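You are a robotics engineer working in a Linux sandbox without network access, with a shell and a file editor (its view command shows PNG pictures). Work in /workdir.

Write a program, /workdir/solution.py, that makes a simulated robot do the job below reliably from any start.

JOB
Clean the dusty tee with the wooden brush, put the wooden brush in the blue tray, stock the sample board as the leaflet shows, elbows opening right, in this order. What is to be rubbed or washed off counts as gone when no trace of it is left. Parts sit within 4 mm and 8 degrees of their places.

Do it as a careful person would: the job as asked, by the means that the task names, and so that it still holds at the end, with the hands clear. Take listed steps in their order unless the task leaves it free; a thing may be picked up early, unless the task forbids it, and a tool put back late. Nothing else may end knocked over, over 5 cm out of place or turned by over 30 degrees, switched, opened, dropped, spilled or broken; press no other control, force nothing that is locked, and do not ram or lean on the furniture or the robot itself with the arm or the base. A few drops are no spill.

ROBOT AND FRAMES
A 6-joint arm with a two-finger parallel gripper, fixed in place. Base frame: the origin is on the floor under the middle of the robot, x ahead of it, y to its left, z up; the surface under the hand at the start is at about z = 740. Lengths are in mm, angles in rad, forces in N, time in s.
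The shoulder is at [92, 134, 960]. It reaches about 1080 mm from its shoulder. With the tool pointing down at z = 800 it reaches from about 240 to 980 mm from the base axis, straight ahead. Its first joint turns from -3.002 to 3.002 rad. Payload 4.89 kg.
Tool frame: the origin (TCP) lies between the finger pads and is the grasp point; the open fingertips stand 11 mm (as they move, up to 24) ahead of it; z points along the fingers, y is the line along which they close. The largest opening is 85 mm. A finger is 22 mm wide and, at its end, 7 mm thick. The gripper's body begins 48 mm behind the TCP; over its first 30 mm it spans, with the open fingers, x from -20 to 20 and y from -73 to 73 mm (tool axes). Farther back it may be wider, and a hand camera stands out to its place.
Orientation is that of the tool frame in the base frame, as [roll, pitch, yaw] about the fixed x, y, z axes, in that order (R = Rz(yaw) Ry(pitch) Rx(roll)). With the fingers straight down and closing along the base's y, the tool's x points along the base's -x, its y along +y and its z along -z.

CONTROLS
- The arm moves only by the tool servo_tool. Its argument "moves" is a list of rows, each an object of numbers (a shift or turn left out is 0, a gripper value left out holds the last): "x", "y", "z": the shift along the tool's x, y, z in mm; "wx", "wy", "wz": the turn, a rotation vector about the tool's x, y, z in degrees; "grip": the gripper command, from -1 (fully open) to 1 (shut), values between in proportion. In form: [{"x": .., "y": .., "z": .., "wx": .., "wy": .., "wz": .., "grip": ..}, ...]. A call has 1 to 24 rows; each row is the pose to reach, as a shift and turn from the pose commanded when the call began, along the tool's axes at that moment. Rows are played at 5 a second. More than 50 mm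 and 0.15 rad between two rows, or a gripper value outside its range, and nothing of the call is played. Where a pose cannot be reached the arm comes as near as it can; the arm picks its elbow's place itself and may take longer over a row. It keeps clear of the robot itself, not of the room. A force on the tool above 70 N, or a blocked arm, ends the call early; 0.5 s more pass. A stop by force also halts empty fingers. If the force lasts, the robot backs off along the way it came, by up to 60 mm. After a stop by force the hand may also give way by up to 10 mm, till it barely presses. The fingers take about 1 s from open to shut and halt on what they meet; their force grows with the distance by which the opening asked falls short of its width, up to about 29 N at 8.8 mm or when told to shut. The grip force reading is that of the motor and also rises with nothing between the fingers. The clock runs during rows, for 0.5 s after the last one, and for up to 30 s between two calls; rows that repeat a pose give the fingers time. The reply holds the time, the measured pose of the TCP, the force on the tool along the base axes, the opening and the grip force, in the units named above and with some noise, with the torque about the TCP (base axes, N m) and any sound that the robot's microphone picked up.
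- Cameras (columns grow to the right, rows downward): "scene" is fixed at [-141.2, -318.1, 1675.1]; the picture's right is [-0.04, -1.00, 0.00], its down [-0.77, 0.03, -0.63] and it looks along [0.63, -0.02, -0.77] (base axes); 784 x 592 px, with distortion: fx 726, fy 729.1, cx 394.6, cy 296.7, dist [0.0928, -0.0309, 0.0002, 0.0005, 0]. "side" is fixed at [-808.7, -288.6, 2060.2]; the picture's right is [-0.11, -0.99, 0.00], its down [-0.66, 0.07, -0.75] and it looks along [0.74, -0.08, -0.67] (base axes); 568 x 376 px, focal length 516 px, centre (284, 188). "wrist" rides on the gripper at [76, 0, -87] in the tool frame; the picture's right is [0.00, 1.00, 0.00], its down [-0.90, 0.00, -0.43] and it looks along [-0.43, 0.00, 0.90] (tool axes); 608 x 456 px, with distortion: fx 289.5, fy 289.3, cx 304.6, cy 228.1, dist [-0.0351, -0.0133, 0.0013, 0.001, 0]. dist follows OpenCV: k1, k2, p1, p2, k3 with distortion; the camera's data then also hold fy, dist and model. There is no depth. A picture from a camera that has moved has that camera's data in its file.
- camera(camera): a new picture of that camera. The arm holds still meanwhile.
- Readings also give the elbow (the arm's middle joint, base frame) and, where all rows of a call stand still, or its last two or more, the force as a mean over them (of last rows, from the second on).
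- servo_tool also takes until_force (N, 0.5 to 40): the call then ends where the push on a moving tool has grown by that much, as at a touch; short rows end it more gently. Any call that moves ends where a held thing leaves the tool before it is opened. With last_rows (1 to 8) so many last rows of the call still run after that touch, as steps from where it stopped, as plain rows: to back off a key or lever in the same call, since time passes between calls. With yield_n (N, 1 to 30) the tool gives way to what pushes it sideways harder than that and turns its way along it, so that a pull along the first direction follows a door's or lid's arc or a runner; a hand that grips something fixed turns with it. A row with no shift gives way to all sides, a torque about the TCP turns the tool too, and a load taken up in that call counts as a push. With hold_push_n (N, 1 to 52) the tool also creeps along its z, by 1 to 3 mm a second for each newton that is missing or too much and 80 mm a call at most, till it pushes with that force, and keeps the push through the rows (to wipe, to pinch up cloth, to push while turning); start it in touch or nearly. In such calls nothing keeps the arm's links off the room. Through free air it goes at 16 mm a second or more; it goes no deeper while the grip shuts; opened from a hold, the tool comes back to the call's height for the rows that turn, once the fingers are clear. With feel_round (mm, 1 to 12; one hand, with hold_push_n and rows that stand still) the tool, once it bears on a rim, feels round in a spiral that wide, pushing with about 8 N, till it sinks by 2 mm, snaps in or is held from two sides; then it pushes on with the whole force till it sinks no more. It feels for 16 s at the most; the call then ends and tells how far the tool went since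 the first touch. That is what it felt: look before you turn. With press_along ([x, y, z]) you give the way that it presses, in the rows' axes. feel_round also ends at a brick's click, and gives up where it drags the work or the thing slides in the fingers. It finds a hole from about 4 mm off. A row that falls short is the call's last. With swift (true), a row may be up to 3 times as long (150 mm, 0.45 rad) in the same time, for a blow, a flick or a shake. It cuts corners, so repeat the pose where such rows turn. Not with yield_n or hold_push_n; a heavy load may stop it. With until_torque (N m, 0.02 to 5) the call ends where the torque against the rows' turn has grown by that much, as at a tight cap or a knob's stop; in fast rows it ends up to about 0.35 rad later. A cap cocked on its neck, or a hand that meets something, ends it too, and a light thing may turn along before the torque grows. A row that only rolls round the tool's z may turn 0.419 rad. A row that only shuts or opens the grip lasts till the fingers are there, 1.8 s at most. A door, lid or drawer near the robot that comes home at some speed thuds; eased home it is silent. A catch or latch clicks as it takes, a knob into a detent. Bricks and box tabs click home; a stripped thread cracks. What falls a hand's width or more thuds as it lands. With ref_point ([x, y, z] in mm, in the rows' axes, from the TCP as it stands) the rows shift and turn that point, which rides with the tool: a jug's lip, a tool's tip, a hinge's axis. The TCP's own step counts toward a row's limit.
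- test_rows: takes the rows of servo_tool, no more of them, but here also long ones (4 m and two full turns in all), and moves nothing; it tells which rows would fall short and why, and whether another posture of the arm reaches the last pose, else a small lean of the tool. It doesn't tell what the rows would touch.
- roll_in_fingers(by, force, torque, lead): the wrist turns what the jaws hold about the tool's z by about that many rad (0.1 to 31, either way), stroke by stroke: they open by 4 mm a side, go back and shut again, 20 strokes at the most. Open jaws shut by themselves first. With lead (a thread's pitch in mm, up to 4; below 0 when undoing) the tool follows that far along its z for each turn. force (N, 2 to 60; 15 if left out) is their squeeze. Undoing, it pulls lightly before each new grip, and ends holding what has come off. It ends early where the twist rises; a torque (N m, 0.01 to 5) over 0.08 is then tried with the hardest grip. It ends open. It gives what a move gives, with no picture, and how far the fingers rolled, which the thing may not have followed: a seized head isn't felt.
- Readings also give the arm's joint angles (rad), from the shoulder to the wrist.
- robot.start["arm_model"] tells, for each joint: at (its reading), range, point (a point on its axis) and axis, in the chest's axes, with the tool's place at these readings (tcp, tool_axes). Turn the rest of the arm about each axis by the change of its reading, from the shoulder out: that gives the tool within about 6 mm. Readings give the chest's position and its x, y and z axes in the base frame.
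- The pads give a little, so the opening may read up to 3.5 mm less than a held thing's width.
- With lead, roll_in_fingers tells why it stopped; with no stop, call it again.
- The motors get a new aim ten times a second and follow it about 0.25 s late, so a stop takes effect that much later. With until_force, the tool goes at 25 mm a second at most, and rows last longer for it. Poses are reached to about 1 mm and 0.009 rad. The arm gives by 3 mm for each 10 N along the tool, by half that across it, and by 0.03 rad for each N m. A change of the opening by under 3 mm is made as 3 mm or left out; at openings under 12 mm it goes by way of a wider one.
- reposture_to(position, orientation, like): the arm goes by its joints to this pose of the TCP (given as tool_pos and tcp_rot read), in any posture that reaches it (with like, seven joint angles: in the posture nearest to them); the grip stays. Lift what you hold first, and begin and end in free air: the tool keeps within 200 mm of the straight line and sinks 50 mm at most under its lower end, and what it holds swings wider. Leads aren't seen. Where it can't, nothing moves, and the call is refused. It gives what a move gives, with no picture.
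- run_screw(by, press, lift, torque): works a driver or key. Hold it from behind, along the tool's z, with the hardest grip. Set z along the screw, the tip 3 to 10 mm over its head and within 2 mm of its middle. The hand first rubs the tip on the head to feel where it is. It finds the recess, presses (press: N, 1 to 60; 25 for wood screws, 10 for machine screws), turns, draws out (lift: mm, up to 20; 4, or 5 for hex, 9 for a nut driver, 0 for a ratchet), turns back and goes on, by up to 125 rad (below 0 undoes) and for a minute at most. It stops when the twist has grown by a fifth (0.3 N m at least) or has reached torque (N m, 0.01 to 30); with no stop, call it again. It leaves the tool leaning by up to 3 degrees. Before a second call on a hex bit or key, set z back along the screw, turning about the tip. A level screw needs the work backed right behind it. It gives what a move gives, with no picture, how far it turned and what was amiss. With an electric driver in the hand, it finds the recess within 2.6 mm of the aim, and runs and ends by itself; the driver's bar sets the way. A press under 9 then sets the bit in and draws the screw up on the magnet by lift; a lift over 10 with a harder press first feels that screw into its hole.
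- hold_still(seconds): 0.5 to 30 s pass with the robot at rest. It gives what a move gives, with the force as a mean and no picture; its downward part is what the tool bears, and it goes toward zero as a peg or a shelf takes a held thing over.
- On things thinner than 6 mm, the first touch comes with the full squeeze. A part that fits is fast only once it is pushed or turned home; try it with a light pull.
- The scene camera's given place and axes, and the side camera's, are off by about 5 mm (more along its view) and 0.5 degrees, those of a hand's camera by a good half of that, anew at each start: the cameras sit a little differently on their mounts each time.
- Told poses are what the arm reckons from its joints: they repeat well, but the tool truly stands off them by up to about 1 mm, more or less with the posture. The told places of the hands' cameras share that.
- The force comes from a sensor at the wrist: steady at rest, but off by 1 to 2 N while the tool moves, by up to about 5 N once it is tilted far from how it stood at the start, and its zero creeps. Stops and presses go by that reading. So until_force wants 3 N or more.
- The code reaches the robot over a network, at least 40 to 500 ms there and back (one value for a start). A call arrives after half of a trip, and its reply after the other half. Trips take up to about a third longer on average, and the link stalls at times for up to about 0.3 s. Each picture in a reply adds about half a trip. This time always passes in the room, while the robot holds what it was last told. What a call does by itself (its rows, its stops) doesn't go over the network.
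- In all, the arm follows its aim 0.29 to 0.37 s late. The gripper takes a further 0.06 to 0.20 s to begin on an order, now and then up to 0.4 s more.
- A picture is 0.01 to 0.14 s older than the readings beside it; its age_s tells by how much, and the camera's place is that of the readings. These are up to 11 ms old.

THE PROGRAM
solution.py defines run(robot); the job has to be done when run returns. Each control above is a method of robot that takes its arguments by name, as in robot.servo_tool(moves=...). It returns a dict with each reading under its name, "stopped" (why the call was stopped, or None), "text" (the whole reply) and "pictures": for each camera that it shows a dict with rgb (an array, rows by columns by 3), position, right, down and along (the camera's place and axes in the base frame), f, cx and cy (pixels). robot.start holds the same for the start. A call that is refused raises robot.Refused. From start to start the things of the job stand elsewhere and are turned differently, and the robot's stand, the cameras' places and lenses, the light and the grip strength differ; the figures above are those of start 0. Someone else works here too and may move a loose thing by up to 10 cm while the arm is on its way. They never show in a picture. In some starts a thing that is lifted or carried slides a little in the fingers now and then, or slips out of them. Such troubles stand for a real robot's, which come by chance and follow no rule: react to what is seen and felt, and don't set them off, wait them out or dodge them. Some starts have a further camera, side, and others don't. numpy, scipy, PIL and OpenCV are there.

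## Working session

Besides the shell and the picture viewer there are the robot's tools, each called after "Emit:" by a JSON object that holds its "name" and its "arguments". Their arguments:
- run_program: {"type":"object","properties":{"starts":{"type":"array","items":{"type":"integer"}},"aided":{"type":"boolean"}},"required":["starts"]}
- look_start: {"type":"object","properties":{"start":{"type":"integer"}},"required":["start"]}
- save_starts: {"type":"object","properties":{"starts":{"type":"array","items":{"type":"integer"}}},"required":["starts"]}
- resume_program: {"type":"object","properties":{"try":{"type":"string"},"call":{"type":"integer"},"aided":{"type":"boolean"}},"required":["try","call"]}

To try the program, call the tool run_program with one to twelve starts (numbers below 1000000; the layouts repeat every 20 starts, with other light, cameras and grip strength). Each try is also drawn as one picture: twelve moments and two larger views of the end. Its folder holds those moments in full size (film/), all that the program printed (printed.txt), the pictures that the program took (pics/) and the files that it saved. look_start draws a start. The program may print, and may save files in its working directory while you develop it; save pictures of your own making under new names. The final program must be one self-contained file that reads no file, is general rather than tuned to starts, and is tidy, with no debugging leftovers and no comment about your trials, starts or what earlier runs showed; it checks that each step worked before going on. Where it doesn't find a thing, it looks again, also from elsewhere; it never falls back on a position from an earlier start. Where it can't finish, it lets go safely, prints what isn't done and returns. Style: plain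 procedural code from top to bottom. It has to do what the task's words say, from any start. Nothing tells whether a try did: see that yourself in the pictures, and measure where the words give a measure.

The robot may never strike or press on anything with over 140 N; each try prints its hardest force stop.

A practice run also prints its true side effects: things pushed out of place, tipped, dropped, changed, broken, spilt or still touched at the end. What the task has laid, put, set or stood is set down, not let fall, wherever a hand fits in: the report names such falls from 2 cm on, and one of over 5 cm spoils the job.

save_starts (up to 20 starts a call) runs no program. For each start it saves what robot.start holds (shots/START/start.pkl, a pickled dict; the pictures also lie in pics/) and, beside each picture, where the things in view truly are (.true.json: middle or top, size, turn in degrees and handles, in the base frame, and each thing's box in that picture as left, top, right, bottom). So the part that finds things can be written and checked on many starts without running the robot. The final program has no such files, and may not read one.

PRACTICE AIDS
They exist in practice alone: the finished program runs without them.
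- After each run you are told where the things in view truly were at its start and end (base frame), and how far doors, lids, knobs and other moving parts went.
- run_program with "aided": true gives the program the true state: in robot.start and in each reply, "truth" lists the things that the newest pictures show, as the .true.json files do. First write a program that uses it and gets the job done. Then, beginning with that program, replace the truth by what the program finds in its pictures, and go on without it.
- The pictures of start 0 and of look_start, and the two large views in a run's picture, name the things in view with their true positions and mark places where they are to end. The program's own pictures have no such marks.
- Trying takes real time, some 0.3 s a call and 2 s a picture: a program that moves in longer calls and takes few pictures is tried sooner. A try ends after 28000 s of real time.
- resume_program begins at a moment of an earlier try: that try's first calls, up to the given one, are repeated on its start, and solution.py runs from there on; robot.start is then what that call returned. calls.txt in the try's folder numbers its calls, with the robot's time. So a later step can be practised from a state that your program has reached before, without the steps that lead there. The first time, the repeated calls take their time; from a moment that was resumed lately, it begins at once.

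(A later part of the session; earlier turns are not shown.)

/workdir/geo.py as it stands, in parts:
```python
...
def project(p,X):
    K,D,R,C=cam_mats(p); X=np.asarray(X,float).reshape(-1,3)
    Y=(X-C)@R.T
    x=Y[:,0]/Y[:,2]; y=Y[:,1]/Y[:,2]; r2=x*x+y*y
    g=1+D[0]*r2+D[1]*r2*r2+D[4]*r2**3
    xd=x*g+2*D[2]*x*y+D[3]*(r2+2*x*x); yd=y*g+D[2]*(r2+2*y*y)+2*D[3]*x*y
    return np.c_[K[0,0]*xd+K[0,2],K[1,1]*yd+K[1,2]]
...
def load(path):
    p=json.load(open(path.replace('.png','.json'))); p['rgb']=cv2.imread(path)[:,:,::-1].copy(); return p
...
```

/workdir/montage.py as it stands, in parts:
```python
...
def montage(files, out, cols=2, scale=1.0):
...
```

Emit:
{"name": "run_program", "arguments": {"starts": [220,223,224,225,226,228,229,230,232,233]}}

```text
start 220: the program ran to its end; ended at 1597 s after 744 calls; force stops 0; side effects: none; picture: runs/063_start220/film.png
truly, at the start (base frame, mm): wooden brush middle [316.0, -512.0, 763.0], turned 75.0 degrees; dusty tee middle [406.0, -375.0, 753.0], turned -44.0 degrees; sample tray top [320.0, -615.0, 744.0], turned -135.0 degrees; large sample tee middle [742.0, -177.0, 756.0], turned 33.0 degrees; large sample elbow middle [506.0, -296.0, 756.0], turned -30.0 degrees; small sample coupler middle [558.0, -220.0, 753.0], turned -12.0 degrees; small sample elbow middle [648.0, -142.0, 753.0], turned -45.0 degrees
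truly, at the end (base frame, mm): wooden brush middle [330.0, -624.0, 750.0], turned 135.0 degrees; dusty tee middle [687.0, -318.0, 779.0], turned -135.0 degrees; sample tray top [320.0, -615.0, 744.0], turned -135.0 degrees; large sample tee middle [705.0, -408.0, 783.0], turned 44.0 degrees; large sample elbow middle [613.0, -500.0, 783.0], turned -136.0 degrees; small sample coupler middle [609.0, -397.0, 777.0], turned -144.0 degrees; small sample elbow middle [529.0, -476.0, 779.0], turned 38.0 degrees; brush rest middle [395.0, -525.0, 750.0], turned -35.0 degrees; blue tray middle [320.0, -615.0, 750.0], turned -135.0 degrees; sample board leaflet middle [896.0, -541.0, 873.0], turned -136.0 degrees
Done: the tee is brushed, the brush is in the tray and the board is stocked.

start 223: the program ran to its end; ended at 1771 s after 801 calls; force stops 0; side effects: none; picture: runs/063_start223/film.png
truly, at the start (base frame, mm): wooden brush middle [334.0, -429.0, 761.0], turned 96.0 degrees; dusty tee middle [516.0, -315.0, 753.0], turned 90.0 degrees; sample tray top [354.0, -529.0, 744.0], turned -126.0 degrees; large sample tee middle [890.0, -171.0, 756.0], turned -52.0 degrees; large sample elbow middle [569.0, -199.0, 756.0], turned 67.0 degrees; small sample coupler middle [653.0, -135.0, 753.0], turned -63.0 degrees; small sample elbow middle [745.0, -31.0, 753.0], turned 96.0 degrees; blue tray middle [354.0, -529.0, 750.0], turned -126.0 degrees; brush rest middle [414.0, -429.0, 750.0], turned -26.0 degrees
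truly, at the end (base frame, mm): wooden brush middle [365.0, -537.0, 750.0], turned -35.0 degrees; dusty tee middle [757.0, -249.0, 779.0], turned 45.0 degrees; sample tray top [354.0, -529.0, 744.0], turned -126.0 degrees; large sample tee middle [777.0, -338.0, 783.0], turned 46.0 degrees; large sample elbow middle [684.0, -431.0, 783.0], turned 38.0 degrees; small sample coupler middle [679.0, -326.0, 777.0], turned 140.0 degrees; small sample elbow middle [600.0, -407.0, 779.0], turned 38.0 degrees; sample board leaflet middle [842.0, -602.0, 873.0], turned -125.0 degrees; brush rest middle [415.0, -429.0, 750.0], turned -26.0 degrees; blue tray middle [354.0, -529.0, 750.0], turned -126.0 degrees
Done: the tee is brushed, the brush is in the tray and the board is stocked.

start 224: the program ran to its end; ended at 1520 s after 663 calls; force stops 0; side effects: none; picture: runs/063_start224/film.png
truly, at the start (base frame, mm): wooden brush middle [494.0, -599.0, 753.0], turned 80.0 degrees; dusty tee middle [387.0, -378.0, 753.0], turned 177.0 degrees; sample tray top [338.0, -694.0, 744.0], turned -131.0 degrees; large sample tee middle [902.0, -280.0, 756.0], turned 176.0 degrees; large sample elbow middle [472.0, -295.0, 756.0], turned 169.0 degrees; small sample coupler middle [591.0, -252.0, 753.0], turned -10.0 degrees; small sample elbow middle [736.0, -109.0, 753.0], turned 116.0 degrees; brush rest middle [386.0, -559.0, 750.0], turned -28.0 degrees; blue tray middle [338.0, -694.0, 750.0], turned -131.0 degrees
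truly, at the end (base frame, mm): wooden brush middle [348.0, -702.0, 750.0], turned 139.0 degrees; dusty tee middle [686.0, -319.0, 779.0], turned 45.0 degrees; sample tray top [338.0, -694.0, 744.0], turned -131.0 degrees; large sample tee middle [705.0, -409.0, 783.0], turned 44.0 degrees; large sample elbow middle [614.0, -500.0, 783.0], turned -135.0 degrees; small sample coupler middle [609.0, -397.0, 777.0], turned -83.0 degrees; small sample elbow middle [529.0, -476.0, 779.0], turned 38.0 degrees; sample board leaflet middle [759.0, -649.0, 873.0], turned -135.0 degrees; brush rest middle [386.0, -559.0, 750.0], turned -28.0 degrees; blue tray middle [338.0, -694.0, 750.0], turned -131.0 degrees
Done: the tee is brushed, the brush is in the tray and the board is stocked.

start 225: the program ran to its end; ended at 1158 s after 547 calls; force stops 0; side effects: none; picture: runs/063_start225/film.png
truly, at the start (base frame, mm): wooden brush middle [416.0, -406.0, 763.0], turned 93.0 degrees; dusty tee middle [493.0, -269.0, 753.0], turned 26.0 degrees; sample tray top [379.0, -484.0, 744.0], turned -155.0 degrees; large sample tee middle [919.0, -55.0, 756.0], turned 171.0 degrees; large sample elbow middle [600.0, -203.0, 756.0], turned 114.0 degrees; small sample coupler middle [677.0, -96.0, 753.0], turned -68.0 degrees; small sample elbow middle [797.0, 4.0, 753.0], turned -80.0 degrees; blue tray middle [379.0, -484.0, 750.0], turned -155.0 degrees
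truly, at the end (base frame, mm): wooden brush middle [384.0, -495.0, 750.0], turned -65.0 degrees; dusty tee middle [757.0, -178.0, 779.0], turned -135.0 degrees; sample tray top [379.0, -484.0, 744.0], turned -155.0 degrees; large sample tee middle [776.0, -267.0, 783.0], turned 45.0 degrees; large sample elbow middle [684.0, -360.0, 783.0], turned 37.0 degrees; small sample coupler middle [679.0, -255.0, 777.0], turned -45.0 degrees; small sample elbow middle [599.0, -335.0, 779.0], turned 36.0 degrees; brush rest middle [481.0, -427.0, 750.0], turned -55.0 degrees; sample board leaflet middle [877.0, -502.0, 873.0], turned -126.0 degrees; blue tray middle [379.0, -484.0, 750.0], turned -155.0 degrees
Done: the tee is brushed, the brush is in the tray and the board is stocked.

start 226: the program ran to its end; ended at 1498 s after 702 calls; force stops 0; side effects: none; picture: runs/063_start226/film.png
truly, at the start (base frame, mm): wooden brush middle [601.0, -498.0, 760.0], turned -75.0 degrees; dusty tee middle [463.0, -364.0, 753.0], turned -21.0 degrees; sample tray top [427.0, -590.0, 744.0], turned -135.0 degrees; large sample tee middle [947.0, -183.0, 756.0], turned -75.0 degrees; large sample elbow middle [651.0, -280.0, 756.0], turned -91.0 degrees; small sample coupler middle [669.0, -175.0, 753.0], turned -67.0 degrees; small sample elbow middle [749.0, -77.0, 753.0], turned -117.0 degrees
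truly, at the end (base frame, mm): wooden brush middle [435.0, -598.0, 750.0], turned -45.0 degrees; dusty tee middle [793.0, -284.0, 779.0], turned -136.0 degrees; sample tray top [427.0, -590.0, 744.0], turned -135.0 degrees; large sample tee middle [811.0, -373.0, 783.0], turned 45.0 degrees; large sample elbow middle [719.0, -466.0, 783.0], turned 37.0 degrees; small sample coupler middle [715.0, -362.0, 777.0], turned -173.0 degrees; small sample elbow middle [635.0, -441.0, 779.0], turned 38.0 degrees; brush rest middle [534.0, -514.0, 750.0], turned -47.0 degrees; sample board leaflet middle [975.0, -506.0, 873.0], turned -136.0 degrees; blue tray middle [427.0, -590.0, 750.0], turned -135.0 degrees
Done: the tee is brushed, the brush is in the tray and the board is stocked.

start 228: the program ran to its end; ended at 1247 s after 588 calls; force stops 0; side effects: none; picture: runs/063_start228/film.png
truly, at the start (base frame, mm): wooden brush middle [484.0, -471.0, 758.0], turned 26.0 degrees; dusty tee middle [444.0, -315.0, 753.0], turned 64.0 degrees; sample tray top [408.0, -540.0, 744.0], turned -143.0 degrees; large sample tee middle [913.0, -92.0, 756.0], turned -103.0 degrees; large sample elbow middle [635.0, -223.0, 756.0], turned -167.0 degrees; small sample coupler middle [703.0, -102.0, 753.0], turned -74.0 degrees; small sample elbow middle [743.0, -1.0, 753.0], turned 139.0 degrees; brush rest middle [496.0, -462.0, 750.0], turned -43.0 degrees; blue tray middle [408.0, -540.0, 750.0], turned -143.0 degrees
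truly, at the end (base frame, mm): wooden brush middle [415.0, -550.0, 750.0], turned -53.0 degrees; dusty tee middle [792.0, -213.0, 779.0], turned 44.0 degrees; sample tray top [408.0, -540.0, 744.0], turned -143.0 degrees; large sample tee middle [811.0, -304.0, 783.0], turned 44.0 degrees; large sample elbow middle [719.0, -396.0, 783.0], turned -135.0 degrees; small sample coupler middle [715.0, -291.0, 777.0], turned -120.0 degrees; small sample elbow middle [635.0, -371.0, 779.0], turned 38.0 degrees; brush rest middle [497.0, -466.0, 750.0], turned -43.0 degrees; sample board leaflet middle [970.0, -466.0, 873.0], turned -144.0 degrees; blue tray middle [408.0, -540.0, 750.0], turned -143.0 degrees
Done: the tee is brushed, the brush is in the tray and the board is stocked.

start 229: the program ran to its end; ended at 1567 s after 722 calls; force stops 0; side effects: none; picture: runs/063_start229/film.png
truly, at the start (base frame, mm): wooden brush middle [594.0, -564.0, 756.0], turned -71.0 degrees; dusty tee middle [449.0, -381.0, 753.0], turned -46.0 degrees; sample tray top [390.0, -700.0, 744.0], turned -161.0 degrees; large sample tee middle [813.0, -157.0, 756.0], turned -178.0 degrees; large sample elbow middle [549.0, -304.0, 756.0], turned -81.0 degrees; small sample coupler middle [623.0, -194.0, 753.0], turned -28.0 degrees; small sample elbow middle [756.0, -66.0, 753.0], turned -44.0 degrees
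truly, at the end (base frame, mm): wooden brush middle [394.0, -711.0, 750.0], turned -71.0 degrees; dusty tee middle [757.0, -319.0, 779.0], turned -135.0 degrees; sample tray top [390.0, -700.0, 744.0], turned -161.0 degrees; large sample tee middle [776.0, -408.0, 783.0], turned 45.0 degrees; large sample elbow middle [683.0, -501.0, 783.0], turned 38.0 degrees; small sample coupler middle [679.0, -397.0, 777.0], turned -57.0 degrees; small sample elbow middle [599.0, -477.0, 779.0], turned 36.0 degrees; brush rest middle [491.0, -567.0, 750.0], turned -35.0 degrees; sample board leaflet middle [905.0, -583.0, 873.0], turned -137.0 degrees; blue tray middle [390.0, -700.0, 750.0], turned -161.0 degrees
Done: the tee is brushed, the brush is in the tray and the board is stocked.

start 230: the program ran to its end; ended at 1236 s after 582 calls; force stops 0; side effects: none; picture: runs/063_start230/film.png
truly, at the start (base frame, mm): wooden brush middle [474.0, -506.0, 762.0], turned -137.0 degrees; dusty tee middle [447.0, -238.0, 753.0], turned -161.0 degrees; sample tray top [420.0, -547.0, 744.0], turned -132.0 degrees; large sample tee middle [824.0, 94.0, 756.0], turned 65.0 degrees; large sample elbow middle [500.0, -117.0, 756.0], turned -33.0 degrees; small sample coupler middle [585.0, -45.0, 753.0], turned -72.0 degrees; small sample elbow middle [778.0, -14.0, 753.0], turned 139.0 degrees
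truly, at the end (base frame, mm): wooden brush middle [429.0, -554.0, 750.0], turned -40.0 degrees; dusty tee middle [722.0, -143.0, 779.0], turned 45.0 degrees; sample tray top [420.0, -547.0, 744.0], turned -132.0 degrees; large sample tee middle [741.0, -232.0, 783.0], turned 45.0 degrees; large sample elbow middle [648.0, -325.0, 783.0], turned -135.0 degrees; small sample coupler middle [644.0, -220.0, 777.0], turned -79.0 degrees; small sample elbow middle [564.0, -301.0, 779.0], turned 37.0 degrees; sample board leaflet middle [790.0, -453.0, 873.0], turned -125.0 degrees; brush rest middle [456.0, -390.0, 750.0], turned -35.0 degrees; blue tray middle [420.0, -547.0, 750.0], turned -132.0 degrees
Done: the tee is brushed, the brush is in the tray and the board is stocked.

start 232: the program ran to its end; ended at 1639 s after 757 calls; force stops 0; side effects: none; picture: runs/063_start232/film.png
truly, at the start (base frame, mm): wooden brush middle [341.0, -561.0, 765.0], turned 95.0 degrees; dusty tee middle [446.0, -419.0, 753.0], turned -131.0 degrees; sample tray top [406.0, -738.0, 744.0], turned -127.0 degrees; large sample tee middle [912.0, -294.0, 756.0], turned -82.0 degrees; large sample elbow middle [548.0, -337.0, 756.0], turned -9.0 degrees; small sample coupler middle [597.0, -266.0, 753.0], turned -59.0 degrees; small sample elbow middle [786.0, -215.0, 753.0], turned -122.0 degrees
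truly, at the end (base frame, mm): wooden brush middle [415.0, -746.0, 750.0], turned 143.0 degrees; dusty tee middle [722.0, -355.0, 779.0], turned -135.0 degrees; sample tray top [406.0, -738.0, 744.0], turned -127.0 degrees; large sample tee middle [741.0, -445.0, 783.0], turned 45.0 degrees; large sample elbow middle [649.0, -537.0, 783.0], turned -134.0 degrees; small sample coupler middle [644.0, -432.0, 777.0], turned -40.0 degrees; small sample elbow middle [564.0, -513.0, 779.0], turned 37.0 degrees; brush rest middle [398.0, -549.0, 750.0], turned -22.0 degrees; sample board leaflet middle [877.0, -634.0, 873.0], turned -128.0 degrees; blue tray middle [406.0, -738.0, 750.0], turned -127.0 degrees
Done: the tee is brushed, the brush is in the tray and the board is stocked.

start 233: the program ran to its end; ended at 1418 s after 607 calls; force stops 0; side effects: none; picture: runs/063_start233/film.png
truly, at the start (base frame, mm): wooden brush middle [500.0, -595.0, 755.0], turned 138.0 degrees; dusty tee middle [503.0, -349.0, 753.0], turned 66.0 degrees; sample tray top [397.0, -627.0, 744.0], turned -124.0 degrees; large sample tee middle [842.0, -34.0, 756.0], turned 0.0 degrees; large sample elbow middle [640.0, -309.0, 756.0], turned -103.0 degrees; small sample coupler middle [687.0, -174.0, 753.0], turned -58.0 degrees; small sample elbow middle [757.0, -112.0, 753.0], turned 179.0 degrees
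truly, at the end (base frame, mm): wooden brush middle [407.0, -633.0, 750.0], turned -29.0 degrees; dusty tee middle [793.0, -284.0, 779.0], turned 44.0 degrees; sample tray top [396.0, -628.0, 744.0], turned -124.0 degrees; large sample tee middle [812.0, -373.0, 783.0], turned 46.0 degrees; large sample elbow middle [718.0, -466.0, 783.0], turned 37.0 degrees; small sample coupler middle [715.0, -361.0, 777.0], turned -148.0 degrees; small sample elbow middle [635.0, -441.0, 779.0], turned 40.0 degrees; sample board leaflet middle [870.0, -659.0, 873.0], turned -143.0 degrees; brush rest middle [454.0, -525.0, 750.0], turned -24.0 degrees; blue tray middle [396.0, -628.0, 750.0], turned -124.0 degrees
Done: the tee is brushed, the brush is in the tray and the board is stocked.
```

```bash
cd /workdir
head -5 runs/063_start220/calls.txt; grep -v "servo_tool$\|camera$" runs/063_start220/calls.txt | head; ls runs/063_start220; cat runs/063_start220/pics/$(ls runs/063_start220/pics | grep json | sed -n 30p); cat montage.py geo.py
```

```text
1 3.9 s servo_tool
2 4.1 s camera
3 7.8 s servo_tool
4 8.0 s camera
5 10.2 s servo_tool
calls.txt
film
film.png
pics
printed.txt
solution.py
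{"position": [667.2, -426.6, 1044.0], "right": [0.4567, 0.8376, 0.2997], "down": [0.8067, -0.5319, 0.2573], "along": [0.3749, 0.1243, -0.9187], "f": 289.5, "cx": 304.6, "cy": 228.1, "fy": 289.3, "dist": [-0.0351, -0.0133, 0.0013, 0.001, 0], "model": "radial", "age_s": 0.082}import sys, cv2, numpy as np
def montage(files, out, cols=2, scale=1.0):
    ims=[cv2.imread(f) if isinstance(f,str) else f for f in files]
    h=max(i.shape[0] for i in ims); w=max(i.shape[1] for i in ims)
    rows=(len(ims)+cols-1)//cols
    M=np.zeros((rows*h,cols*w,3),np.uint8)
    for k,i in enumerate(ims):
        M[(k//cols)*h:(k//cols)*h+i.shape[0],(k%cols)*w:(k%cols)*w+i.shape[1]]=i
    if scale!=1: M=cv2.resize(M,None,fx=scale,fy=scale,interpolation=cv2.INTER_AREA if scale<1 else cv2.INTER_CUBIC)
    cv2.imwrite(out,M)
if __name__=='__main__':
    montage(sys.argv[4:],sys.argv[1],int(sys.argv[2]),float(sys.argv[3]))
import numpy as np, cv2, json, pickle
from scipy.spatial.transform import Rotation as Rot
def cam_mats(p):
    K=np.array([[p['f'],0,p['cx']],[0,p.get('fy',p['f']),p['cy']],[0,0,1.]])
    D=np.array(p.get('dist',np.zeros(5)),float)
    R=np.array([p['right'],p['down'],p['along']],float)
    return K,D,R,np.array(p['position'],float)
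def project(p,X):
    K,D,R,C=cam_mats(p); X=np.asarray(X,float).reshape(-1,3)
    Y=(X-C)@R.T
    x=Y[:,0]/Y[:,2]; y=Y[:,1]/Y[:,2]; r2=x*x+y*y
    g=1+D[0]*r2+D[1]*r2*r2+D[4]*r2**3
    xd=x*g+2*D[2]*x*y+D[3]*(r2+2*x*x); yd=y*g+D[2]*(r2+2*y*y)+2*D[3]*x*y
    return np.c_[K[0,0]*xd+K[0,2],K[1,1]*yd+K[1,2]]
def rays(p,uv):
    K,D,R,C=cam_mats(p)
    n=cv2.undistortPoints(np.asarray(uv,float).reshape(-1,1,2),K,D).reshape(-1,2)
    d=np.c_[n,np.ones(len(n))]@R
    return d/np.linalg.norm(d,axis=1)[:,None]
def on_plane(p,uv,z):
    d=rays(p,uv); C=np.array(p['position'],float)
    return C+d*((z-C[2])/d[:,2])[:,None]
def load(path):
    p=json.load(open(path.replace('.png','.json'))); p['rgb']=cv2.imread(path)[:,:,::-1].copy(); return p
def start(s): return pickle.load(open(f'/workdir/shots/{s}/start.pkl','rb'))
def ortho(p,origin,ex,ey,w,h,s):
    """picture on the plane through origin; w,h in mm; s px/mm; centre=origin; columns along ex, rows along ey"""
    u=(np.arange(int(w*s))+.5)/s-w/2; v=(np.arange(int(h*s))+.5)/s-h/2
    U,V=np.meshgrid(u,v)
    X=np.asarray(origin,float)+U[...,None]*np.asarray(ex,float)+V[...,None]*np.asarray(ey,float)
    uv=project(p,X).reshape(len(v),len(u),2).astype(np.float32)
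    return cv2.remap(p['rgb'],uv[...,0],uv[...,1],cv2.INTER_CUBIC)[:,:,::-1].copy()
def grid(im,w,h,s,step=10):
    for x in np.arange(-(w//2//step)*step,w/2,step):
        c=int((x+w/2)*s); cv2.line(im,(c,0),(c,12 if x%50 else 30),(0,0,255),1)
        if x%50==0: cv2.putText(im,str(int(x)),(c+2,28),0,0.45,(0,0,255))
        for y in np.arange(-(h//2//step)*step,h/2,step): cv2.circle(im,(c,int((y+h/2)*s)),1,(0,0,255),-1)
    for y in np.arange(-(h//2//step)*step,h/2,step):
        if y%50==0: cv2.putText(im,str(int(y)),(2,int((y+h/2)*s)),0,0.45,(0,0,255))
    return im
def tri(ps,uvs):
    A=np.zeros((3,3));b=np.zeros(3)
    for p,uv in zip(ps,uvs):
        d=rays(p,[uv])[0]; M=np.eye(3)-np.outer(d,d); A+=M; b+=M@np.array(p['position'])
    return np.linalg.solve(A,b)
```

```bash
cd /workdir && cat > check_final.py <<'E'
"""check_final.py run start:x,y(coupler end) ... : first/last inspection crop for each brushed place; search counts"""
import sys,glob,json,re,numpy as np,cv2
from geo import load,project
from montage import montage
run=sys.argv[1]; rows=[]
R=np.array([-1,-1,0])/2**.5; Bk=np.array([1,-1,0])/2**.5
for a in sys.argv[2:]:
    s,xy=a.split(':'); c=np.r_[[float(v) for v in xy.split(',')],791.]; J=c+R*100
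    fs=sorted(glob.glob(f'runs/{run}_start{s}/pics/*wrist.json'),key=lambda f:int(f.split('/')[-1].split('_')[0]))
    P=[json.load(open(f)) for f in fs]; pos=np.array([p['position'] for p in P]); al=np.array([p['along'] for p in P])
    near=np.linalg.norm(pos-J,axis=1)<260
    same=np.r_[np.linalg.norm(np.diff(pos,axis=0),axis=1)<1.5,False]&near
    idx=[i for i in range(len(P)) if same[i] or same[i-1]]
    groups=[]
    for i in idx:
        if groups and np.linalg.norm(pos[i]-pos[groups[-1][-1]])<70: groups[-1].append(i)
        else: groups.append([i])
    high=int((pos[14:,2]>1085).sum())
    print(s,'places',[len(g) for g in groups],'high looks after survey',high)
    def crop(i,lab):
        p=load(fs[i].replace('.json','.png')); u,v=project(p,J-[0,0,4])[0]
        im=cv2.getRectSubPix(p['rgb'][:,:,::-1].copy(),(132,132),(float(u),float(v))); im=cv2.resize(im,None,fx=1.45,fy=1.45,interpolation=cv2.INTER_CUBIC)
        im=(255*(im/255.)**.75).astype(np.uint8)
        cv2.putText(im,lab,(2,12),0,.45,(0,0,255)); return im
    g5=groups[:1]+groups[-4:]
    rows+=[crop(i,f'{s} {"before" if k==0 else "after"}') for g in g5 for k,i in enumerate((g[0],g[-1]))]
montage(rows,'v/a.png',10)
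E
python check_final.py 063 220:609,-397 223:679,-326 224:609,-397 225:679,-255 226:715,-362
```

```text
220 places [4, 6, 8, 4, 2] high looks after survey 18
223 places [4, 4, 6, 4, 2] high looks after survey 30
224 places [4, 7, 4, 4, 4] high looks after survey 0
225 places [4, 4, 5, 4, 2] high looks after survey 0
226 places [3, 4, 5, 7, 4] high looks after survey 6
```

View /workdir/v/a.png

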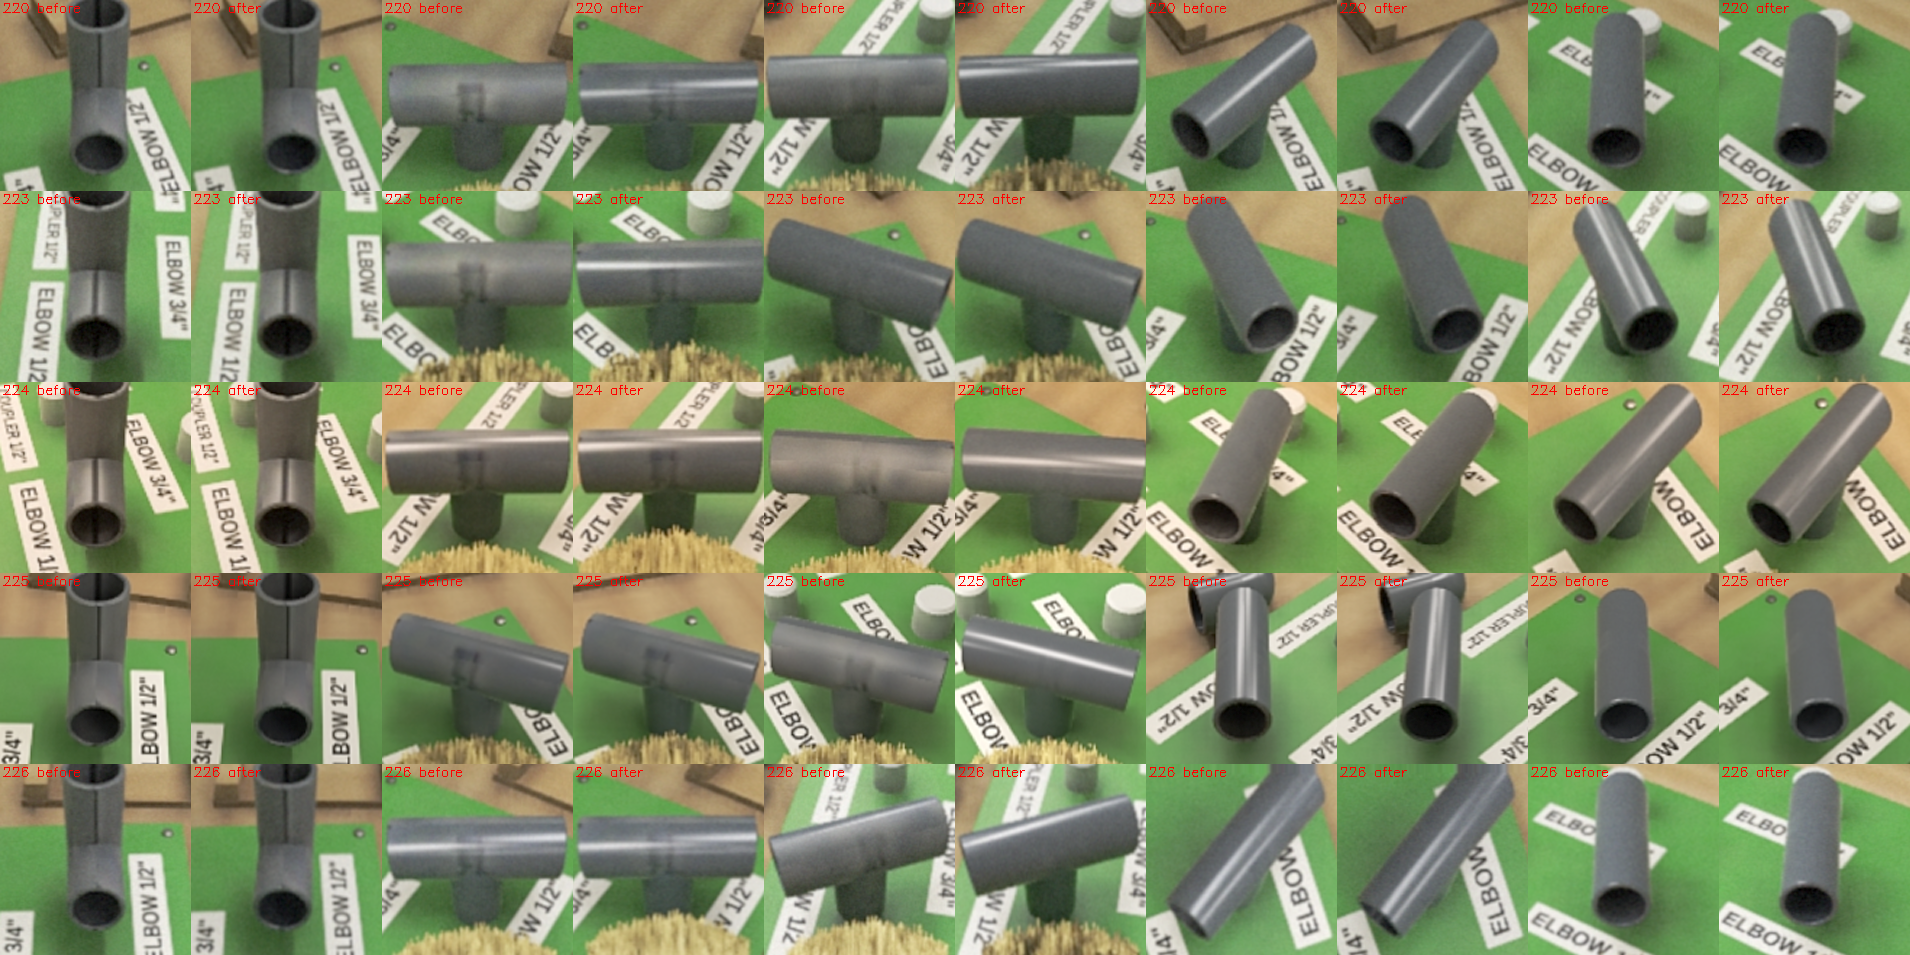

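```bash
cd /workdir && python check_final.py 063 228:715,-291 229:679,-397 230:644,-220 232:644,-432 233:715,-361
cat > measure.py <<'E'
import numpy as np,sys
R=np.array([-1,-1])/2**.5; B=np.array([1,-1])/2**.5
nominal=np.array([[-110,-27],[-60,50],[55+15.05,50],[0,-27],[100+12.85,-27]])  # small tee, large tee, large elbow, coupler, small elbow (bbox middles)
for l in sys.stdin:
    s,*v=l.split(); P=np.array(v,float).reshape(5,2); L=P@np.c_[R,B]-nominal; L-=L.mean(0)
    print(s,'max offset %.1f mm'%np.linalg.norm(L,axis=1).max(),'elbow sideways/arm -> deg',np.degrees(L[[2,4],1]/[15,12.9]).round(0))
E
python measure.py <<'E'
220 687 -318 705 -408 613 -500 609 -397 529 -476
223 757 -249 777 -338 684 -431 679 -326 600 -407
224 686 -319 705 -409 614 -500 609 -397 529 -476
225 757 -178 776 -267 684 -360 679 -255 599 -335
226 793 -284 811 -373 719 -466 715 -362 635 -441
228 792 -213 811 -304 719 -396 715 -291 635 -371
229 757 -319 776 -408 683 -501 679 -397 599 -477
230 722 -143 741 -232 648 -325 644 -220 564 -301
232 722 -355 741 -445 649 -537 644 -432 564 -513
233 793 -284 812 -373 718 -466 715 -361 635 -441
E
```

```text
228 places [4, 5, 6, 4, 4] high looks after survey 0
229 places [6, 10, 4, 4] high looks after survey 0
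230 places [2, 5, 5, 4, 3] high looks after survey 0
232 places [4, 6, 7, 4, 3] high looks after survey 18
233 places [2, 7, 7, 3, 4] high looks after survey 0
220 max offset 0.9 mm elbow sideways/arm -> deg [-2.  0.]
223 max offset 0.9 mm elbow sideways/arm -> deg [0. 3.]
224 max offset 0.7 mm elbow sideways/arm -> deg [-0. -1.]
225 max offset 0.6 mm elbow sideways/arm -> deg [ 2. -1.]
226 max offset 0.8 mm elbow sideways/arm -> deg [-0. -1.]
228 max offset 0.7 mm elbow sideways/arm -> deg [1. 0.]
229 max offset 0.9 mm elbow sideways/arm -> deg [-1.  1.]
230 max offset 0.9 mm elbow sideways/arm -> deg [-1.  2.]
232 max offset 0.8 mm elbow sideways/arm -> deg [1. 0.]
233 max offset 1.7 mm elbow sideways/arm -> deg [-3. -0.]
```

View /workdir/v/a.png

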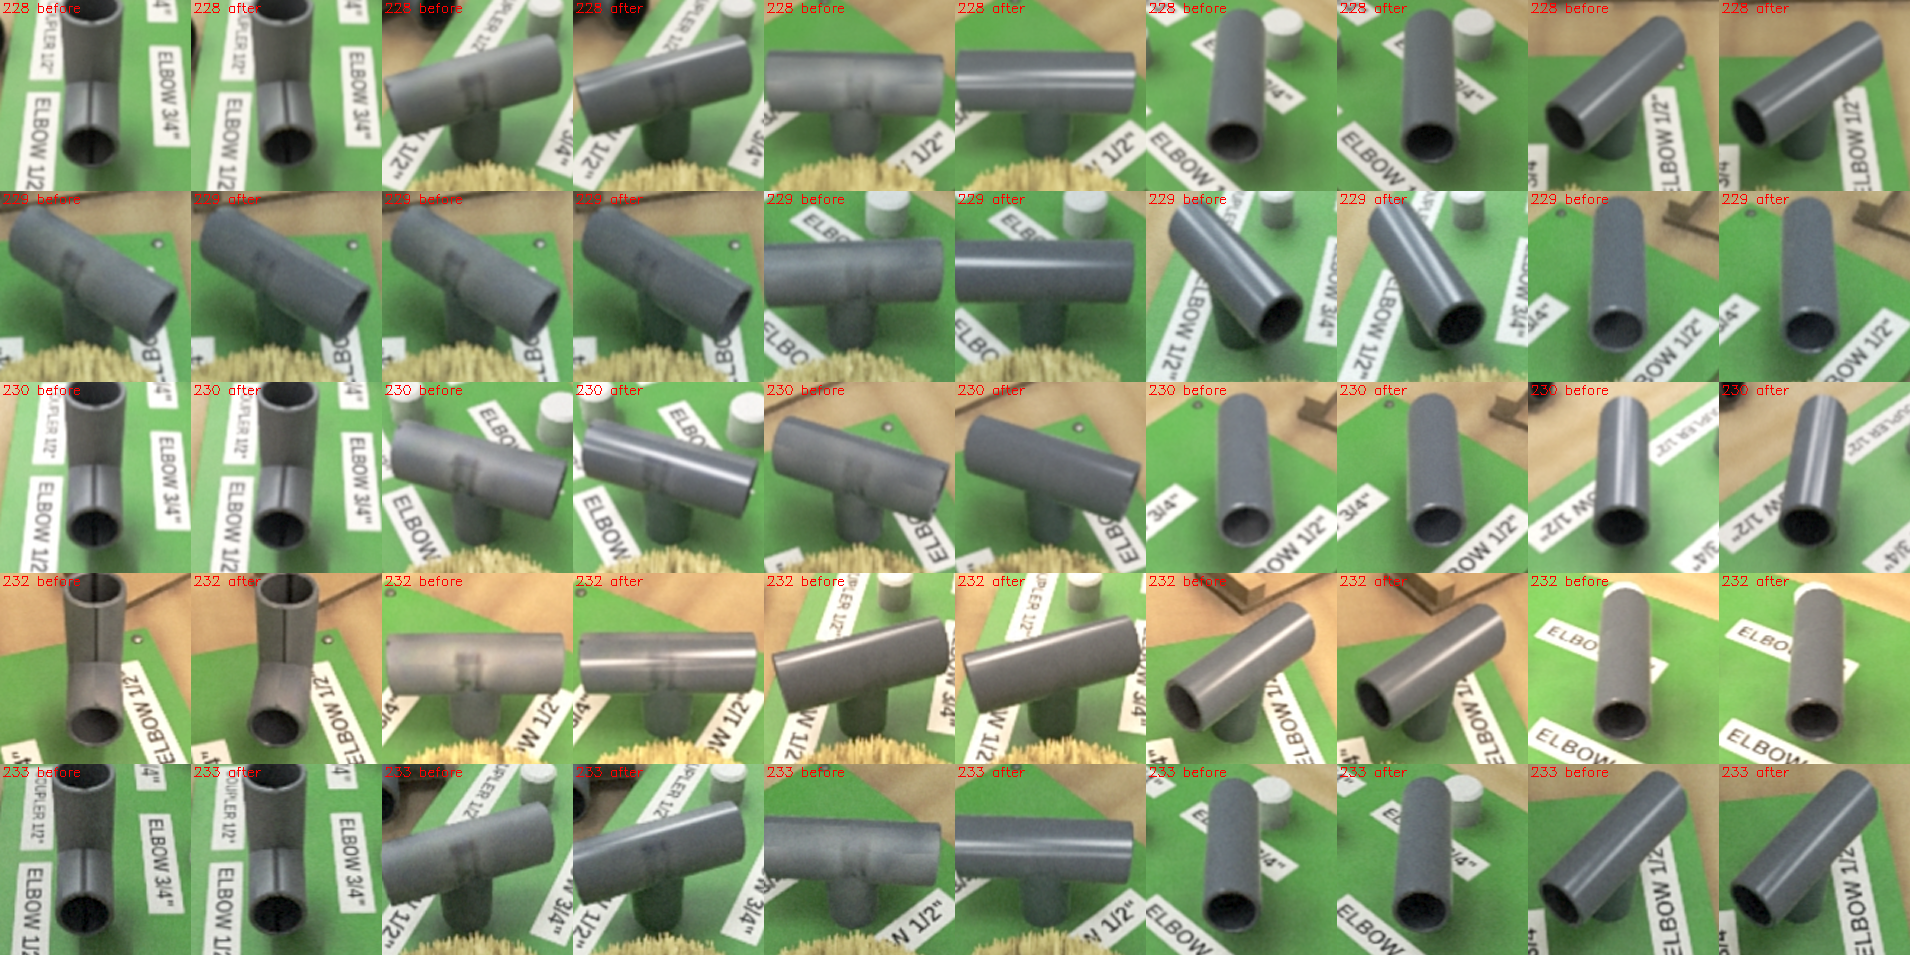

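```bash
cd /workdir && cat > check_branch.py <<'E'
import sys,glob,json,numpy as np,cv2
from geo import load,project
from montage import montage
run=sys.argv[1]; rows=[]
R=np.array([-1,-1,0])/2**.5
for a in sys.argv[2:]:
    s,xy=a.split(':'); J=np.r_[[float(v) for v in xy.split(',')],791.]+R*100
    fs=sorted(glob.glob(f'runs/{run}_start{s}/pics/*wrist.png'),key=lambda f:int(f.split('/')[-1].split('_')[0]))
    seq=''; first=[]; side=False
    for f in fs:
        p=load(f); g=p['rgb'].max(2)
        held=np.median(g[395:440,280:330])>70 and np.median(g[300:330,170:185])>60   # ferrule between the jaws, no open finger
        d=np.array(p['position'])-J
        if held and np.linalg.norm(d)<260:
            out=np.r_[d[:2],0]/np.linalg.norm(d[:2]); aim=np.linalg.norm(d)
            side|=aim<220
            if not side: first.append((p,J+out*39))
            seq+='s' if aim<220 else 'o'
        else: seq+='.' if p['position'][2]<1085 else '^'
    print(s,seq)
    def crop(p,c,lab):
        u,v=project(p,c)[0]; im=cv2.getRectSubPix(p['rgb'][:,:,::-1].copy(),(64,64),(float(u),float(v)))
        im=(255*(cv2.resize(im,None,fx=4.4,fy=4.4,interpolation=cv2.INTER_CUBIC)/255.)**.6).astype(np.uint8); cv2.putText(im,lab,(2,14),0,.5,(0,0,255)); return im
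    if first: rows+=[crop(*first[0],s+' before'),crop(*first[-1],s+' after')]
montage(rows,'v/a.png',6)
E
python check_branch.py 063 220:609,-397 223:679,-326 224:609,-397 225:679,-255 226:715,-362 228:715,-291 229:679,-397 230:644,-220 232:644,-432 233:715,-361
```

```text
220 ^^^^^^^^...........^^^^^^...............oooo..............s...^^^^^^.....................s.......ssssssssoooooooo......^^^^^^..........................................................................
223 ^^^^^^^^...................^^^^^^...............oooo..............s.........sssssssssoooooooo..........^^^^^^.......^^^^^^^^^^^^^^^^^^..................................................................................
224 ^^^^^^^^...................oooo...........ssssssss.......ss.......s.sss.....oooo.......o.............................................................................
225 ^^^^^^^^...................oooo...........sssss.s..soooooooo.............................................................................
226 ^^^^^^^^...................oo.o.............sss........ss..........^^^^^^...........sssssssssssoooo.............................................................................
228 ^^^^^^^^...................oooo...........sssss.s.sss....oooo.....................................................................................
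229 ^^^^^^^^...................................s.s..........................oooo..................ooooo.................................................................................
230 ^^^^^^^^...................oooo................ssss.....oooo.....................................................................................
232 ^^^^^^^^...........^^^^^^..o...o^^^^^^.......^^^^^^.........oo..ssoooo.....ss..s.ssss....sssssssss.....ssssssssoooooooo................s..........s..s...s......o......s......s............s..s.........
233 ^^^^^^^^.........................o............ssssssssssssssss....oooo.............................................................................
```

View /workdir/v/a.png

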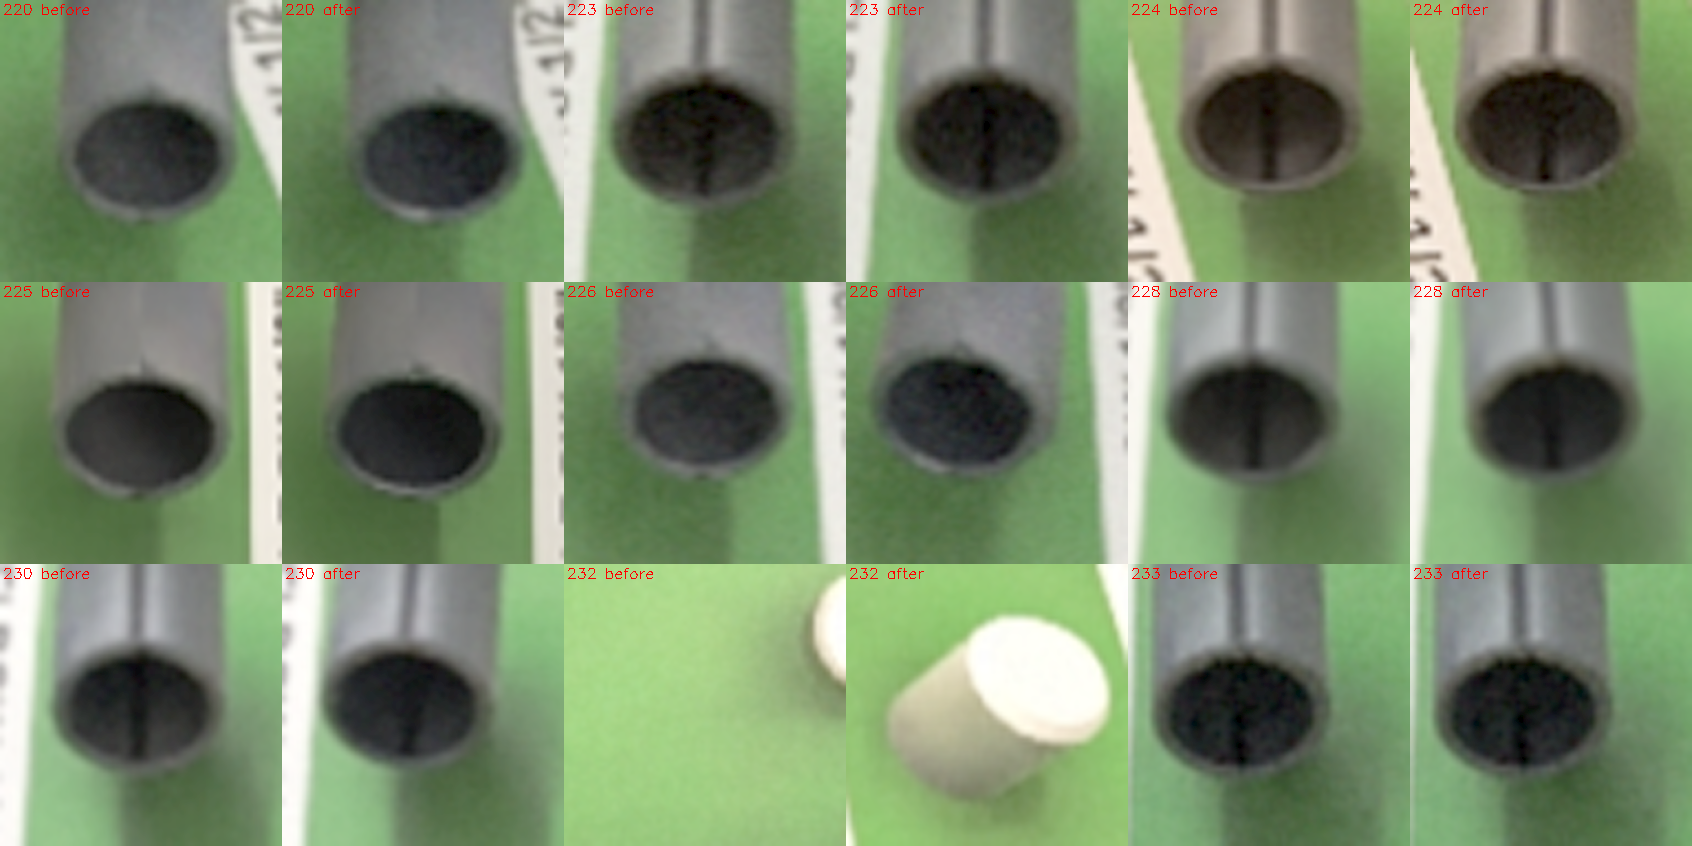

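```bash
cd /workdir && cat > check_all.py <<'E'
"""check_all.py run mode start:x,y(coupler at end)...  mode b = sockets zoom, s = sides"""
import sys,glob,json,numpy as np,cv2
from geo import load,project
from montage import montage
run,mode=sys.argv[1:3]; rows=[]
R=np.array([-1,-1,0])/2**.5
for a in sys.argv[3:]:
    s,xy=a.split(':'); J=np.r_[[float(v) for v in xy.split(',')],791.]+R*100
    fs=sorted(glob.glob(f'runs/{run}_start{s}/pics/*wrist.json'),key=lambda f:int(f.split('/')[-1].split('_')[0]))
    seq=''; G=[]
    for f in fs:
        p=json.load(open(f)); al,dn,e=(np.array(p[k]) for k in('along','down','position'))
        t=np.radians(25.4+2.5); best=None
        for t in np.radians((22.9,27.9)):
            T=e+(al*np.cos(t)-dn*np.sin(t))*205; d=T-J; r=np.hypot(*d[:2])
            if abs(d[2])<5 and (abs(r-39)<5 or abs(r-10)<5): best=('o' if r>25 else 's',T,d/r)
        if best:
            k,T,o=best; v=(e-J)*[1,1,0]; v/=np.linalg.norm(v)
            if G and G[-1][0]==k and v@G[-1][2]>0.3: G[-1][1].append((f,T))
            else: G.append([k,[(f,T)],v]); seq+='|'
            seq+=k
        else: seq+='.' if e[2]<1085 else '^'
    print(s,seq.replace('......',':').rstrip(':.'))
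    def crop(f,c,lab,n,z):
        p=load(f.replace('.json','.png')); u,v=project(p,c)[0]; im=cv2.getRectSubPix(p['rgb'][:,:,::-1].copy(),(n,n),(float(u),float(v)))
        im=(255*(cv2.resize(im,None,fx=z,fy=z,interpolation=cv2.INTER_CUBIC)/255.)**.6).astype(np.uint8); cv2.putText(im,lab,(2,14),0,.5,(0,0,255)); return im
    for k,L,_ in G:
        if k==('o' if mode=='b' else 's'): rows+=[crop(*L[i],f'{s} {w}',*((52,3.) if mode=='b' else (130,1.2))) for i,w in((0,'before'),(-1,'after'))]
montage(rows,'v/a.png',12)
E
python check_all.py 063 b 220:609,-397 223:679,-326 224:609,-397 225:679,-255 226:715,-362 228:715,-291 229:679,-397 230:644,-220 232:644,-432 233:715,-361
```

```text
220 ^^^^^^^^:.....^^^^^^::...|oooo:.....|ssss...^^^^^^:::.ss|s:.ssssssss|oooo|oooo:^^^^^^
223 ^^^^^^^^:::.^^^^^^::...|oooo:.....|ssss:.ss|sssssssss|oooo|oooo:....^^^^^^:.^^^^^^^^^^^^^^^^^^:::::::::.....|o
224 ^^^^^^^^:::.|oooo:.....|ssssssss:.ss:.s|sssss|oooo|oooo:.o
225 ^^^^^^^^:::.|oooo:.....|sssss|sssss|oooo|oooo
226 ^^^^^^^^:::.|oooo:.....|sssss:.s|ss:....^^^^^^:.....ssss|ooooooo|oooo
228 ^^^^^^^^:::.|oooo:.....|sssss|ssssss|oooo|oooo:::::::::....|o
229 ^^^^^^^^:::.|oooo:.....|ssss:.ss|ssss:.ssssss|oooo:::o|oooo
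230 ^^^^^^^^:::.|oooo:.....|sssss|sssss|oooo|oooo
232 ^^^^^^^^:.....^^^^^^:.^^^^^^:.^^^^^^::...|oooo:.....|ssss:.ss|ssss:.ssssss|oooo|oooo:::::::::o
233 ^^^^^^^^:::.....|oooo:.....|sssssssss|sssssss|oooo|oooo:::::::::|o
```

View /workdir/v/a.png

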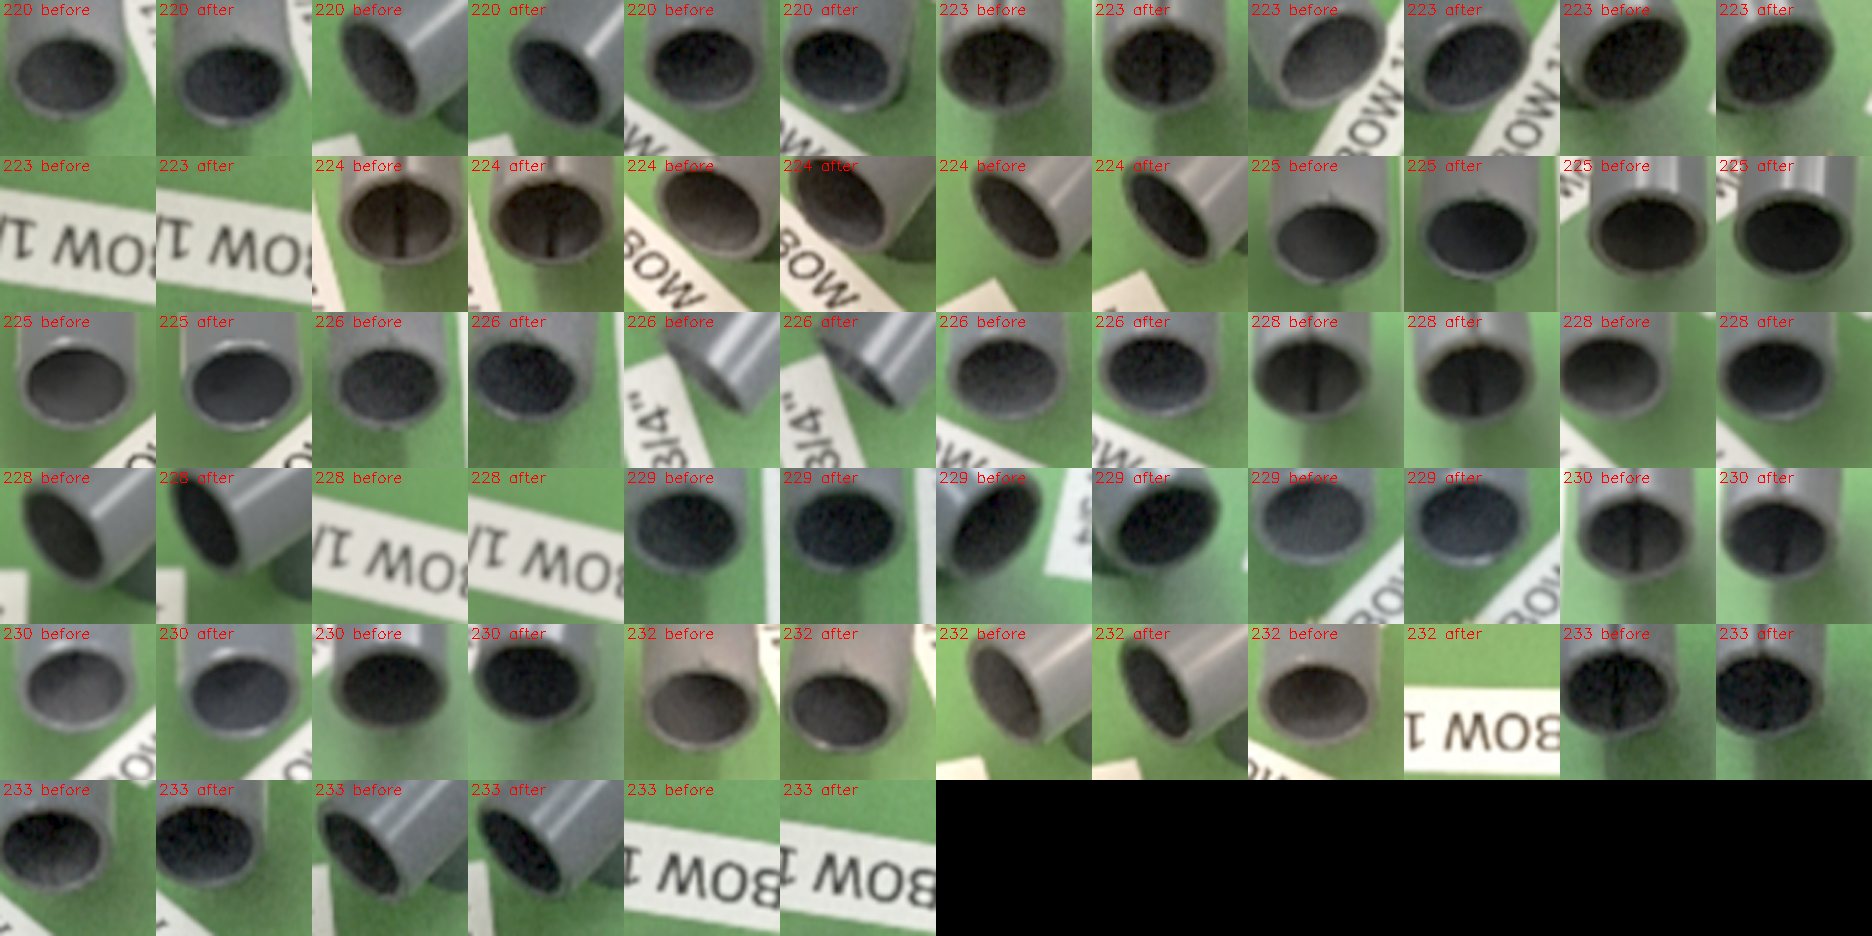

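```bash
cd /workdir && cat > events.py <<'E'
import sys,glob,json,numpy as np,cv2
from montage import montage
run=sys.argv[1]; ims=[]
for s in sys.argv[2:]:
    fs=sorted(glob.glob(f'runs/{run}_start{s}/pics/*wrist.json'),key=lambda f:int(f.split('/')[-1].split('_')[0]))
    T={int(l.split()[0]):l.split()[1] for l in open(f'runs/{run}_start{s}/calls.txt')}
    z=np.array([json.load(open(f))['position'][2] for f in fs]); hi=z>1085
    for i in range(14,len(fs)):
        if hi[i] and not hi[i-1]:
            j=i
            while j<len(fs) and hi[j]: j+=1
            for k in (i-4,i-2,min(j+1,len(fs)-1)):
                im=cv2.imread(fs[k].replace('.json','.png')); c=int(fs[k].split('/')[-1].split('_')[0])
                cv2.putText(im,f'{s} c{c} t{T.get(c)} n{j-i}',(4,24),0,.9,(0,0,255),2); ims.append(im)
montage(ims,'v/a.png',6,.52)
E
python events.py 063 220 223 226 232
```

```text
(no output)
```

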